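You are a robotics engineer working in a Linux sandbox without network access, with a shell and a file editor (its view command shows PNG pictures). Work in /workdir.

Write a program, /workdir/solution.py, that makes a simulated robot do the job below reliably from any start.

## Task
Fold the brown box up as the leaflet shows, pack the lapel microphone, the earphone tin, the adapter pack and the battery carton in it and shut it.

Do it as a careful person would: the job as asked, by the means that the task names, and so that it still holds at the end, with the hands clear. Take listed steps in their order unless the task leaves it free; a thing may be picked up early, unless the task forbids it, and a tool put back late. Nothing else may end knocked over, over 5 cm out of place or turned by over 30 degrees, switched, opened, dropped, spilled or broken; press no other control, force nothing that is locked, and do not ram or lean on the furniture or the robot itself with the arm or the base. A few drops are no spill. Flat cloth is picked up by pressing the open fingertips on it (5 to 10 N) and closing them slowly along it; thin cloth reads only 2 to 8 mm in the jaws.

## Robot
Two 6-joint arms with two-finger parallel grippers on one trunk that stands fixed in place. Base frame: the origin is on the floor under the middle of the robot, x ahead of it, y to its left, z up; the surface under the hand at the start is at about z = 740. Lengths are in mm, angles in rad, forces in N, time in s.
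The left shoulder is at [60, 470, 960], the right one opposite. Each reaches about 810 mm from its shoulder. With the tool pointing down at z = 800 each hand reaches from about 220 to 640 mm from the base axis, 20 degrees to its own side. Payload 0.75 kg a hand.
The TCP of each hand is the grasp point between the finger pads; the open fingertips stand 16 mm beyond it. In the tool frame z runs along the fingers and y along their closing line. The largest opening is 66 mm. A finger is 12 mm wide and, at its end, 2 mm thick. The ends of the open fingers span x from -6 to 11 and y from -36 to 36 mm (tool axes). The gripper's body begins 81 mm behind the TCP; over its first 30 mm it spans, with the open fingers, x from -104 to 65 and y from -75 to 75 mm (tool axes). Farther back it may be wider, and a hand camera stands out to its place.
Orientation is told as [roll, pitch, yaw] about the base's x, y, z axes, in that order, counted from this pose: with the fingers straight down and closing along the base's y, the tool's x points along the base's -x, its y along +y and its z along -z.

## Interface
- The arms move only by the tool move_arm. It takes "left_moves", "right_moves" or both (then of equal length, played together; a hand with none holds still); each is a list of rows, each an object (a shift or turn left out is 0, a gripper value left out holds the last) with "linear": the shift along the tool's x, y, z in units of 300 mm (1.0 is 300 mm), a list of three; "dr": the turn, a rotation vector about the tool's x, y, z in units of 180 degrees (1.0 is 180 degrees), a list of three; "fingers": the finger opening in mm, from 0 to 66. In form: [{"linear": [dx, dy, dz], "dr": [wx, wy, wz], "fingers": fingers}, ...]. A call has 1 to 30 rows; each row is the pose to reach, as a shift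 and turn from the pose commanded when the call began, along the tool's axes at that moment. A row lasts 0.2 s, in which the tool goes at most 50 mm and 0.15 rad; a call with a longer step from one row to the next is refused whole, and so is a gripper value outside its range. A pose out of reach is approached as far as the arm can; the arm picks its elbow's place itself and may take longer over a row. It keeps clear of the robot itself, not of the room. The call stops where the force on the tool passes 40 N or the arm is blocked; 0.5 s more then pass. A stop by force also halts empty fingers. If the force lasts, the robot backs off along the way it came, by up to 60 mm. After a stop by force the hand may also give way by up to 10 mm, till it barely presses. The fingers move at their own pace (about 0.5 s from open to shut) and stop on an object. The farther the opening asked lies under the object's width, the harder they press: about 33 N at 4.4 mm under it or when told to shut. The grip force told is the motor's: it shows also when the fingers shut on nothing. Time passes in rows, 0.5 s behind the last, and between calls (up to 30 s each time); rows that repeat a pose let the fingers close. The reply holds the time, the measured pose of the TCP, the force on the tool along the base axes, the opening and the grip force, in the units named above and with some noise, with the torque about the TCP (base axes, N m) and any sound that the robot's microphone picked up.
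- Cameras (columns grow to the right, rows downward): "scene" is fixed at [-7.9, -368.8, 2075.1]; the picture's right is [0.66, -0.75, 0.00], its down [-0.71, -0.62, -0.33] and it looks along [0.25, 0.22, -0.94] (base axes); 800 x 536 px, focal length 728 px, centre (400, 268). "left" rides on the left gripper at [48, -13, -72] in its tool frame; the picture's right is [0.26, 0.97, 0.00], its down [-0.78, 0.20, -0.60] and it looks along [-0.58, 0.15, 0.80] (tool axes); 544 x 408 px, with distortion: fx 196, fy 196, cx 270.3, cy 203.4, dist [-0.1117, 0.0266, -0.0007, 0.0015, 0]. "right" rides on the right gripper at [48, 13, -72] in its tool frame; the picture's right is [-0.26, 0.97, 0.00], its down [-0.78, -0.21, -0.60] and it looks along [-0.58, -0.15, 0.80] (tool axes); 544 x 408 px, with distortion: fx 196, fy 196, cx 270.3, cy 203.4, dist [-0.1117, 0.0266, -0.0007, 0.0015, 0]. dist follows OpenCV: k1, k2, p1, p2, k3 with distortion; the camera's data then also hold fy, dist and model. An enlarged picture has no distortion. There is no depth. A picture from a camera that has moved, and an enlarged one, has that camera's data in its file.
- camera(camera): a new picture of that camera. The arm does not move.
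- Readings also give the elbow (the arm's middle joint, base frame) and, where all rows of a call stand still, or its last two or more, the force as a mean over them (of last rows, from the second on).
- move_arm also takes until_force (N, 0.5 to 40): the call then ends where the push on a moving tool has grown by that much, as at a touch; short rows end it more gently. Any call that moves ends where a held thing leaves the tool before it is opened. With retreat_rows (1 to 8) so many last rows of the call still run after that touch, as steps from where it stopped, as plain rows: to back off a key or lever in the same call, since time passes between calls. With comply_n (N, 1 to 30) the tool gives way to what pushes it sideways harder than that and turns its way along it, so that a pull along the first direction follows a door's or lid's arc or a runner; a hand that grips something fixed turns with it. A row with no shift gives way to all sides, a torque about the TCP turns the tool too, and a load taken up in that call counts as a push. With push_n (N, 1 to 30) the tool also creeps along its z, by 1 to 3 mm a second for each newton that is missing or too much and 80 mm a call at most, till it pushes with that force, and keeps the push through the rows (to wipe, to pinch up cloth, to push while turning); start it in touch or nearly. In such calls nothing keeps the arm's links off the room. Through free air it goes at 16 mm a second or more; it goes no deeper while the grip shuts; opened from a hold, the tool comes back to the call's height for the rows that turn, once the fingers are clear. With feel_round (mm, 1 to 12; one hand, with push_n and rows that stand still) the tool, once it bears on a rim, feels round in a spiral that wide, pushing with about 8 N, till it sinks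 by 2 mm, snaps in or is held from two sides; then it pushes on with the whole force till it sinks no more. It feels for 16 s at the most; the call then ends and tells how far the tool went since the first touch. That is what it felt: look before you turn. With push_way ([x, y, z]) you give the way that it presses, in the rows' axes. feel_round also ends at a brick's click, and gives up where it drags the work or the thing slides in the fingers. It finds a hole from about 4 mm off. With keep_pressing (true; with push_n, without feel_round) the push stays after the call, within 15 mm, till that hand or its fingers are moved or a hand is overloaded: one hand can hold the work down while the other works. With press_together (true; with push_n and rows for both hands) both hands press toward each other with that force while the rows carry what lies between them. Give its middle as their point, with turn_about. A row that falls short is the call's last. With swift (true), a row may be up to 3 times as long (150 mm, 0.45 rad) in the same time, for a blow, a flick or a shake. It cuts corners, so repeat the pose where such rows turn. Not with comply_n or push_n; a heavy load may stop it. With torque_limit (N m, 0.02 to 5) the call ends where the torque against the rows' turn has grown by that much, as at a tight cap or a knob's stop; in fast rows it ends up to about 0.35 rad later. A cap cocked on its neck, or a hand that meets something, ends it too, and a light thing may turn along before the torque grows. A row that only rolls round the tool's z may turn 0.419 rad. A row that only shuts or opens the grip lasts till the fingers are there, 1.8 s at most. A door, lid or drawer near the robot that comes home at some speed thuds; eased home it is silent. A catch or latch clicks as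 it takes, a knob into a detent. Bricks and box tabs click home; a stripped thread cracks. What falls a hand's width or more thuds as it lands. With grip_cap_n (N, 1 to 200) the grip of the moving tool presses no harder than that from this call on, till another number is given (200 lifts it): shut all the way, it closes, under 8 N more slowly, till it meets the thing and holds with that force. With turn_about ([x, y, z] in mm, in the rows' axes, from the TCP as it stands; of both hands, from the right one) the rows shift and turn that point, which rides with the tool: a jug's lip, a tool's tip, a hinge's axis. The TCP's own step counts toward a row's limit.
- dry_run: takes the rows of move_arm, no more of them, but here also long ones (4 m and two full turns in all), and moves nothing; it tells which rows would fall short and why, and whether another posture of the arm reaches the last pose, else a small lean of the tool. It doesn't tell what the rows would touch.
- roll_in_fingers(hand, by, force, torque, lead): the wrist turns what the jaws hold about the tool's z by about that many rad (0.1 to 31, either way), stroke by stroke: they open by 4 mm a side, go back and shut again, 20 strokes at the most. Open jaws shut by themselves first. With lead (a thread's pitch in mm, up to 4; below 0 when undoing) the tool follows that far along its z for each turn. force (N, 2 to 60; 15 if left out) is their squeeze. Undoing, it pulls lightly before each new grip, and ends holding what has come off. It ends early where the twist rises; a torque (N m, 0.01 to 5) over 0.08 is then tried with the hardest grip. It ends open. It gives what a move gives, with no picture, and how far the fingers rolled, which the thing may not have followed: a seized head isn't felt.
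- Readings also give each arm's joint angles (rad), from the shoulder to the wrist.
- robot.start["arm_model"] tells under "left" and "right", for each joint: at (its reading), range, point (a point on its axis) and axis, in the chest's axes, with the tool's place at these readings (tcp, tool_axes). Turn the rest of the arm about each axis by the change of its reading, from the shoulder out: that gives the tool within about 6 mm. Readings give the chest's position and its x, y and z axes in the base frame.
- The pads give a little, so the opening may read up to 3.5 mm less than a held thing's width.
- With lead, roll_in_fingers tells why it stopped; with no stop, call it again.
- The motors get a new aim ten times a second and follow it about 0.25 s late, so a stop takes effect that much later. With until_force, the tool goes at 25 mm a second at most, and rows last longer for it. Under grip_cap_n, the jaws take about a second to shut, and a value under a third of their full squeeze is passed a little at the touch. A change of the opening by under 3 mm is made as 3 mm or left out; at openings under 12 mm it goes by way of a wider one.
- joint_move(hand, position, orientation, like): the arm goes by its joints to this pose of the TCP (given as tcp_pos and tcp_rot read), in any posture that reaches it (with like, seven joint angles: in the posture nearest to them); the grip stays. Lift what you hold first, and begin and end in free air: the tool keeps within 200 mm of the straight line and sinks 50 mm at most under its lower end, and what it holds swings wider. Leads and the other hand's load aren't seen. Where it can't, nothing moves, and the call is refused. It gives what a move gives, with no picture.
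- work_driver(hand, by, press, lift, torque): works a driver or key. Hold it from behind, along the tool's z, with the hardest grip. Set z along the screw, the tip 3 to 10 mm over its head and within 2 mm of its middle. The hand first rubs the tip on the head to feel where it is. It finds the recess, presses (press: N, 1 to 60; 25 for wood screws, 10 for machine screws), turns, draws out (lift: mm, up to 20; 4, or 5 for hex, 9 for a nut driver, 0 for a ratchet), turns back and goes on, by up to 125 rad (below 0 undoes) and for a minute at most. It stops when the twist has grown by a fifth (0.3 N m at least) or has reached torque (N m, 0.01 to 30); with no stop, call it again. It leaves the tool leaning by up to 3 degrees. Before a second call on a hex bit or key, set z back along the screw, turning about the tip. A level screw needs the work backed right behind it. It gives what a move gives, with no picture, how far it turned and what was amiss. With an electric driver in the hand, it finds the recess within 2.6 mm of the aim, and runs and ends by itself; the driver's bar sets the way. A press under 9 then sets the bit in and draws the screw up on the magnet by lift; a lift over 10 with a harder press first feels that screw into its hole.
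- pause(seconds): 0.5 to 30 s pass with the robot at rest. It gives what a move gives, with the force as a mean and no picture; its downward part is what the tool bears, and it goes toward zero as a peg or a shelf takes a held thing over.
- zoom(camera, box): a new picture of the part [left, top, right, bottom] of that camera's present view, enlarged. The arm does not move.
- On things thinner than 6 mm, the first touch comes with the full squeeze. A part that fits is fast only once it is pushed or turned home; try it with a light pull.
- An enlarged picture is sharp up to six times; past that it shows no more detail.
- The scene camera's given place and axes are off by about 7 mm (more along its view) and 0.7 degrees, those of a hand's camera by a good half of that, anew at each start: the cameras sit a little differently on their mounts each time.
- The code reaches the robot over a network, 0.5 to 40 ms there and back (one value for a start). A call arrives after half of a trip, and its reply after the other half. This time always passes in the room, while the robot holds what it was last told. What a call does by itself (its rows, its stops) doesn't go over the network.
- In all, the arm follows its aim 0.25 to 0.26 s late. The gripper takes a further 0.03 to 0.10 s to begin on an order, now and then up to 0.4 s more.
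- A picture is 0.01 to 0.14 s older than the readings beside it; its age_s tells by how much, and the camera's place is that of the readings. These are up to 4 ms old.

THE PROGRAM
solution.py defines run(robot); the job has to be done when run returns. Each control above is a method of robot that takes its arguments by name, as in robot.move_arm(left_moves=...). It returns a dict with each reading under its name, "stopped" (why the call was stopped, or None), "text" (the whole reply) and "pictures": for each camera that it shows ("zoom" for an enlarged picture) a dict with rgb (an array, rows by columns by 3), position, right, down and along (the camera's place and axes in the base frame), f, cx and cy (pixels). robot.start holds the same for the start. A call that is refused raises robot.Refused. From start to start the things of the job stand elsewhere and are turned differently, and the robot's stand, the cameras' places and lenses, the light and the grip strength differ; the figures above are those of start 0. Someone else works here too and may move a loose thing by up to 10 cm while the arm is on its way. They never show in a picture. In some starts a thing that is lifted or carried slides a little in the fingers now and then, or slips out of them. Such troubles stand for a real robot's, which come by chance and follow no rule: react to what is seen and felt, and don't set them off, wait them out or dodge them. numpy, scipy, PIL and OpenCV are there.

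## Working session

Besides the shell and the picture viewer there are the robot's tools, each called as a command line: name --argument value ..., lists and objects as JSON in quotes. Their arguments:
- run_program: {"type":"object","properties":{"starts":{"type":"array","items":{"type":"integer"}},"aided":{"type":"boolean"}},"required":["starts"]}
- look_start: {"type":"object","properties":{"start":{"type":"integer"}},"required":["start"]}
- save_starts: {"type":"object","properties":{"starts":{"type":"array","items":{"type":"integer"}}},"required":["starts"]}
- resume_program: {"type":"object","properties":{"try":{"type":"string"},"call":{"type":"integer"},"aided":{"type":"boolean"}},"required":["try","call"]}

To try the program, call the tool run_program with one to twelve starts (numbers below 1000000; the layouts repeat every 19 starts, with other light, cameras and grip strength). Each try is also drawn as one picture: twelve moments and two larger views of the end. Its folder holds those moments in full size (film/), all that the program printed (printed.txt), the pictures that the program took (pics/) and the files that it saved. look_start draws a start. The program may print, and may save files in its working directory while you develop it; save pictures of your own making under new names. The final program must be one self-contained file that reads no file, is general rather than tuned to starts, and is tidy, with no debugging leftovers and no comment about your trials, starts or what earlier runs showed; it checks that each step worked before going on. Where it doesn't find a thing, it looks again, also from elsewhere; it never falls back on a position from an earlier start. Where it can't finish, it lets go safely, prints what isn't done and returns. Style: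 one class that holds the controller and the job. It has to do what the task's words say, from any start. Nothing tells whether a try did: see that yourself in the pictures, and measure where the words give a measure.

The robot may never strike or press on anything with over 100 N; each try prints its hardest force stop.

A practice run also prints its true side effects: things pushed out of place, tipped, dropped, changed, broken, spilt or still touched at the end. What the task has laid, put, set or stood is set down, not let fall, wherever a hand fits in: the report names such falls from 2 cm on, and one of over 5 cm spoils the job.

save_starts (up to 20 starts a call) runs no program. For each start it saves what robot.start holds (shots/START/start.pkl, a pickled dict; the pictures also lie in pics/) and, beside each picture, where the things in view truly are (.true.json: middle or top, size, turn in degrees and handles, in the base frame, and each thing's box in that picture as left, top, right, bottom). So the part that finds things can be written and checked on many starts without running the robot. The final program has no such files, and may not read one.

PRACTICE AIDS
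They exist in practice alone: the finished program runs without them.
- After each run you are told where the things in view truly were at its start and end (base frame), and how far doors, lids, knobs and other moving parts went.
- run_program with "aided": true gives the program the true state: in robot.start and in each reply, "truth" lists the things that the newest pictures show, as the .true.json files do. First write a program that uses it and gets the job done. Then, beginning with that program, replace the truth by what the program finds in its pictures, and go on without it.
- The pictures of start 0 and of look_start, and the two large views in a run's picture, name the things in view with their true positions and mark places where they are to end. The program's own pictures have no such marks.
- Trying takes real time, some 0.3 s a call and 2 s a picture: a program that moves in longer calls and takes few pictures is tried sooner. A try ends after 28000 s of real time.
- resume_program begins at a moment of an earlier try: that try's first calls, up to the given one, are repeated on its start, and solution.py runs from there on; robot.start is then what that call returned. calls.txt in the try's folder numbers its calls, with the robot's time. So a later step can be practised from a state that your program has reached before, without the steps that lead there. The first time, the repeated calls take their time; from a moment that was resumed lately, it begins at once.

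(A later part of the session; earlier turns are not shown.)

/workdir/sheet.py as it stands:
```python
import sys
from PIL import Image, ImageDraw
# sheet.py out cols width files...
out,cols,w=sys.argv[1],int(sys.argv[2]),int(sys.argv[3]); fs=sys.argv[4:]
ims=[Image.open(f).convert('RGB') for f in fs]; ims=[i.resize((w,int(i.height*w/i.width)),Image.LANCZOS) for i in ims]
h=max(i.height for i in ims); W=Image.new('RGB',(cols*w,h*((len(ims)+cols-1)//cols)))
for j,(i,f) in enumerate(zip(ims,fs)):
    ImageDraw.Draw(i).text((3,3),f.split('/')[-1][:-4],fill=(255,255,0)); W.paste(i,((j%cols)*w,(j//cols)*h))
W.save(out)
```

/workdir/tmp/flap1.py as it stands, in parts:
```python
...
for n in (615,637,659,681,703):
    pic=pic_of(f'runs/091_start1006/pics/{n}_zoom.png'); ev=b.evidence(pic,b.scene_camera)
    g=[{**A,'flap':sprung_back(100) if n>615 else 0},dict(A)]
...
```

View /workdir/tmp/end118_a.png

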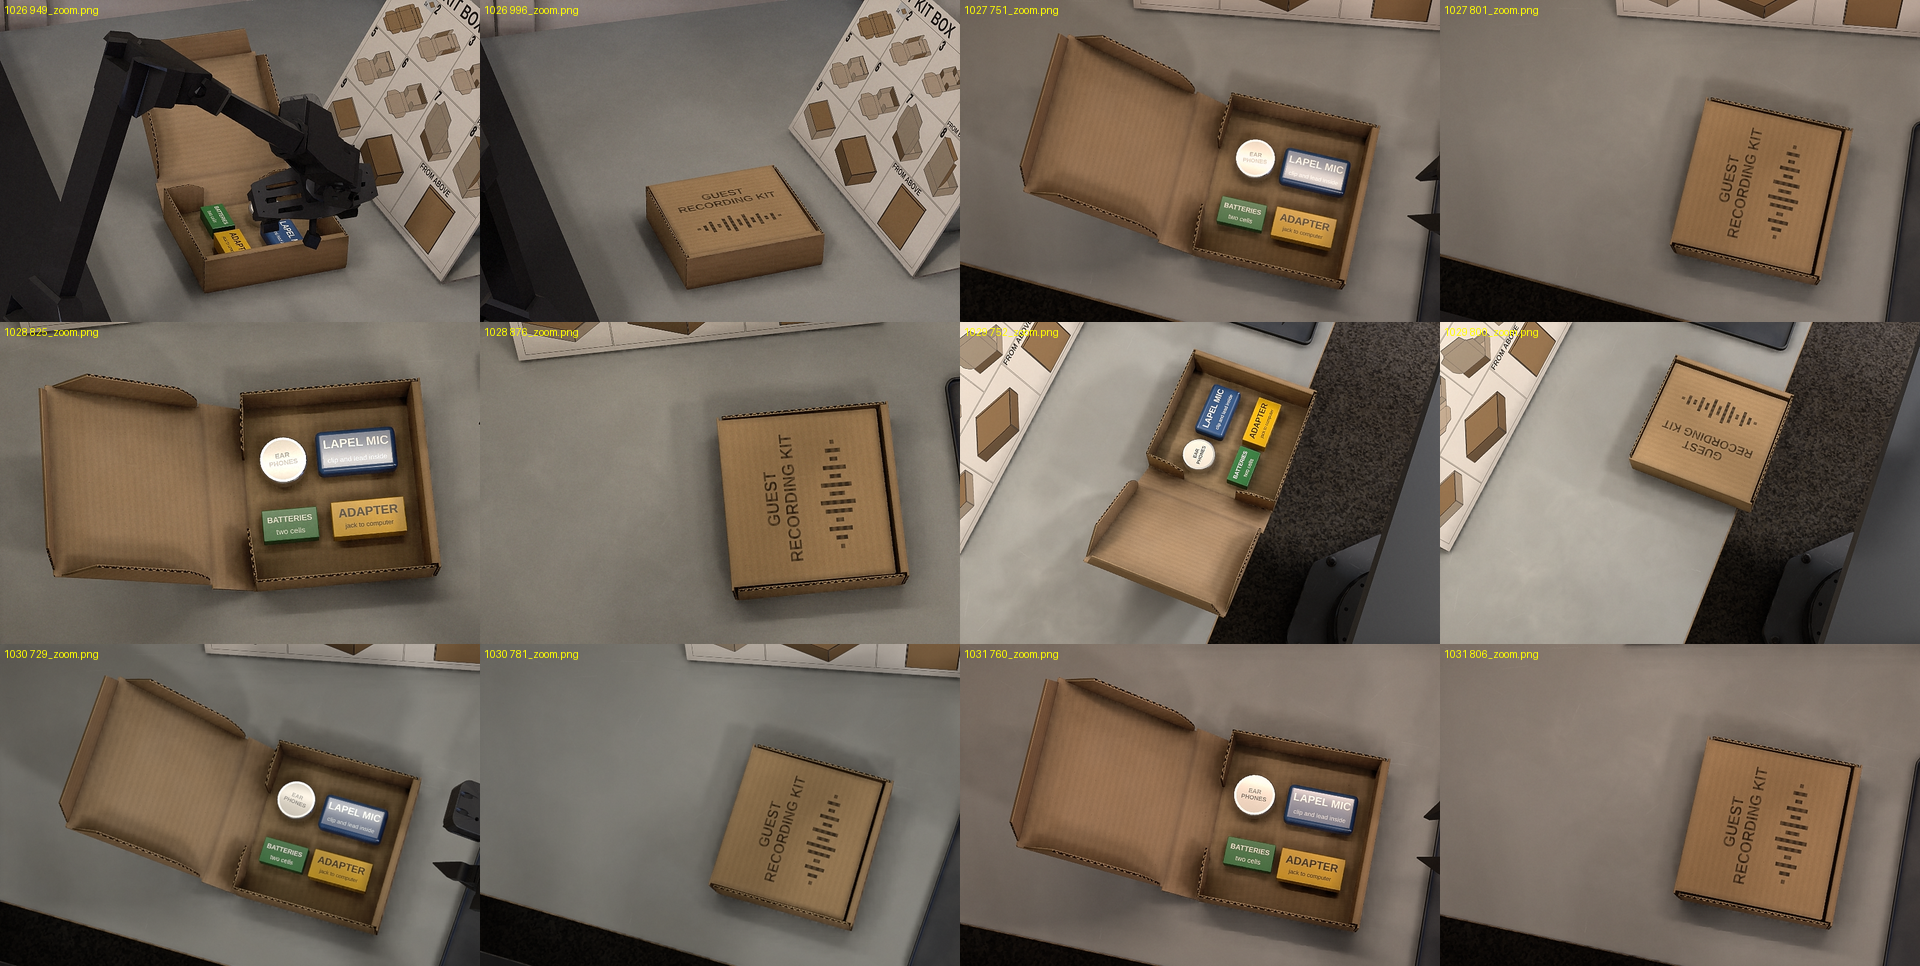

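View /workdir/tmp/end118_b.png

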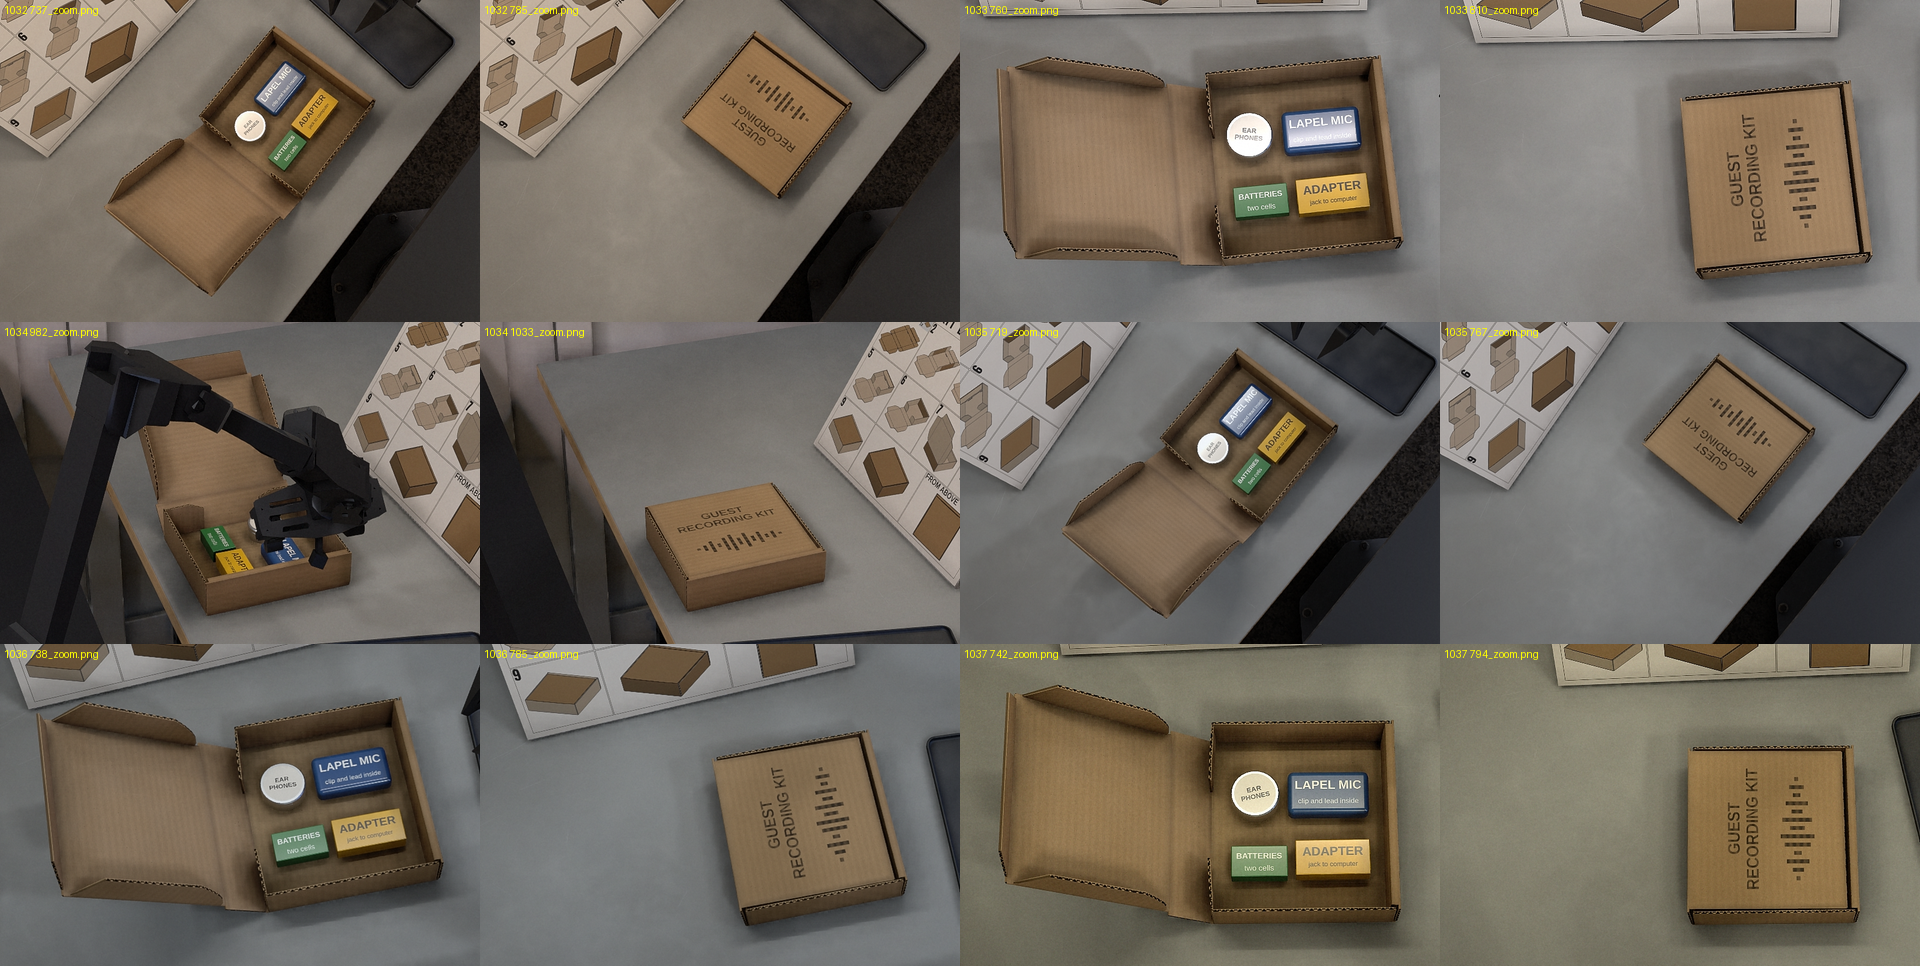

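```bash
cd /workdir && ls runs/118_start1034/pics | grep png | tr '\n' ' ' | sed 's/_zoom.png/z/g; s/_right.png/r/g; s/_left.png/l/g' | cut -c1-600; echo; cat rebuild.py; p=runs/118_start1026/pics; python3 sheet.py tmp/sl.png 4 480 $p/051_zoom.png $p/094_zoom.png $p/131_zoom.png $p/167_zoom.png $p/200_zoom.png $p/225_zoom.png $p/265_zoom.png $p/306_zoom.png; sed -n 50,110p runs/118_start1026/calls.txt | cut -c1-110 | awk 'NR%4==0'
```

```text
000l 000r 000_scene.png 004_scene.png 005z 007l 010l 014l 016l 019l 021l 028r 031r 035r 037r 040r 042r 048z 049_scene.png 050z 055z 060z 084z 089z 094z 1033z 122z 127z 131z 159z 164z 168z 194z 199z 203z 236z 240z 244z 276z 281z 285z 302z 304z 308z 320z 334z 336z 340z 352z 366z 371z 375z 384z 398z 402z 407z 416z 430z 432z 436z 463z 465z 470z 509z 511z 515z 551z 556z 572z 574z 578z 582z 602z 606z 610z 625z 629z 633z 652z 656z 660z 679z 683z 687z 706z 710z 714z 733z 737z 741z 758z 759z 762r 769r 774z 784z 785z 789r 791r 794r 800z 803r 810r 815z 825z 826z 830r 832r 835r 840z 844r 850r 855z 865z 86

# rebuild.py RUN : the calibration of a final-build try, from its pictures
import sys,glob,json,pickle,os
import lib
from lib import *
from edges import pic_of
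def rebuild(run):
    fs=sorted(glob.glob(run+'/pics/*.png')); start={k:pic_of(f'{run}/pics/000_{k}.png') for k in ('left','right','scene')}
    queue=[f for f in fs if not os.path.basename(f).startswith('000')]
    class R:
        n=0; Refused=KeyError; last={}
        def camera(s,camera):
            f=queue.pop(0); assert f.endswith(camera+'.png'),f; return {'pictures':{camera:pic_of(f)}}
        def zoom(s,camera,box):
            f=queue.pop(0); assert f.endswith('zoom.png'),f; return {'pictures':{'zoom':pic_of(f)}}
    r=R(); r.start={'pictures':start}
    st=pickle.load(open(f'shots/{run.split("start")[-1]}/start.pkl','rb')); r.start={**st,'pictures':start}; r.start.pop('truth',None); r._r=r
    b=BoxPacker(r)
    def send(joints,*a,**k):
        for h,q in joints.items(): b.wanted[h]=q[-1]
    b.send=send; b.read_joints=lambda h:b.wanted[h]; b.see_note=lambda *a:None
    b.survey(); del b.send,b.read_joints,b.see_note
    return b
if __name__=='__main__':
    run=glob.glob('runs/'+sys.argv[1]+'*')[0]; b=rebuild(run)
    d={k:v for k,v in b.__dict__.items() if k not in('robot','reply')}
    pickle.dump(d,open(run+'/calib.pkl','wb'))
53 102.1 s move_arm
57 106.3 s move_arm
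61 110.3 s move_arm
65 114.2 s move_arm
69 118.1 s move_arm
73 126.5 s move_arm
77 138.0 s move_arm
81 146.0 s move_arm
85 152.3 s move_arm
89 156.2 s move_arm
93 159.6 s move_arm
97 178.8 s pause
101 185.7 s move_arm
105 197.7 s move_arm
109 208.8 s move_arm
```

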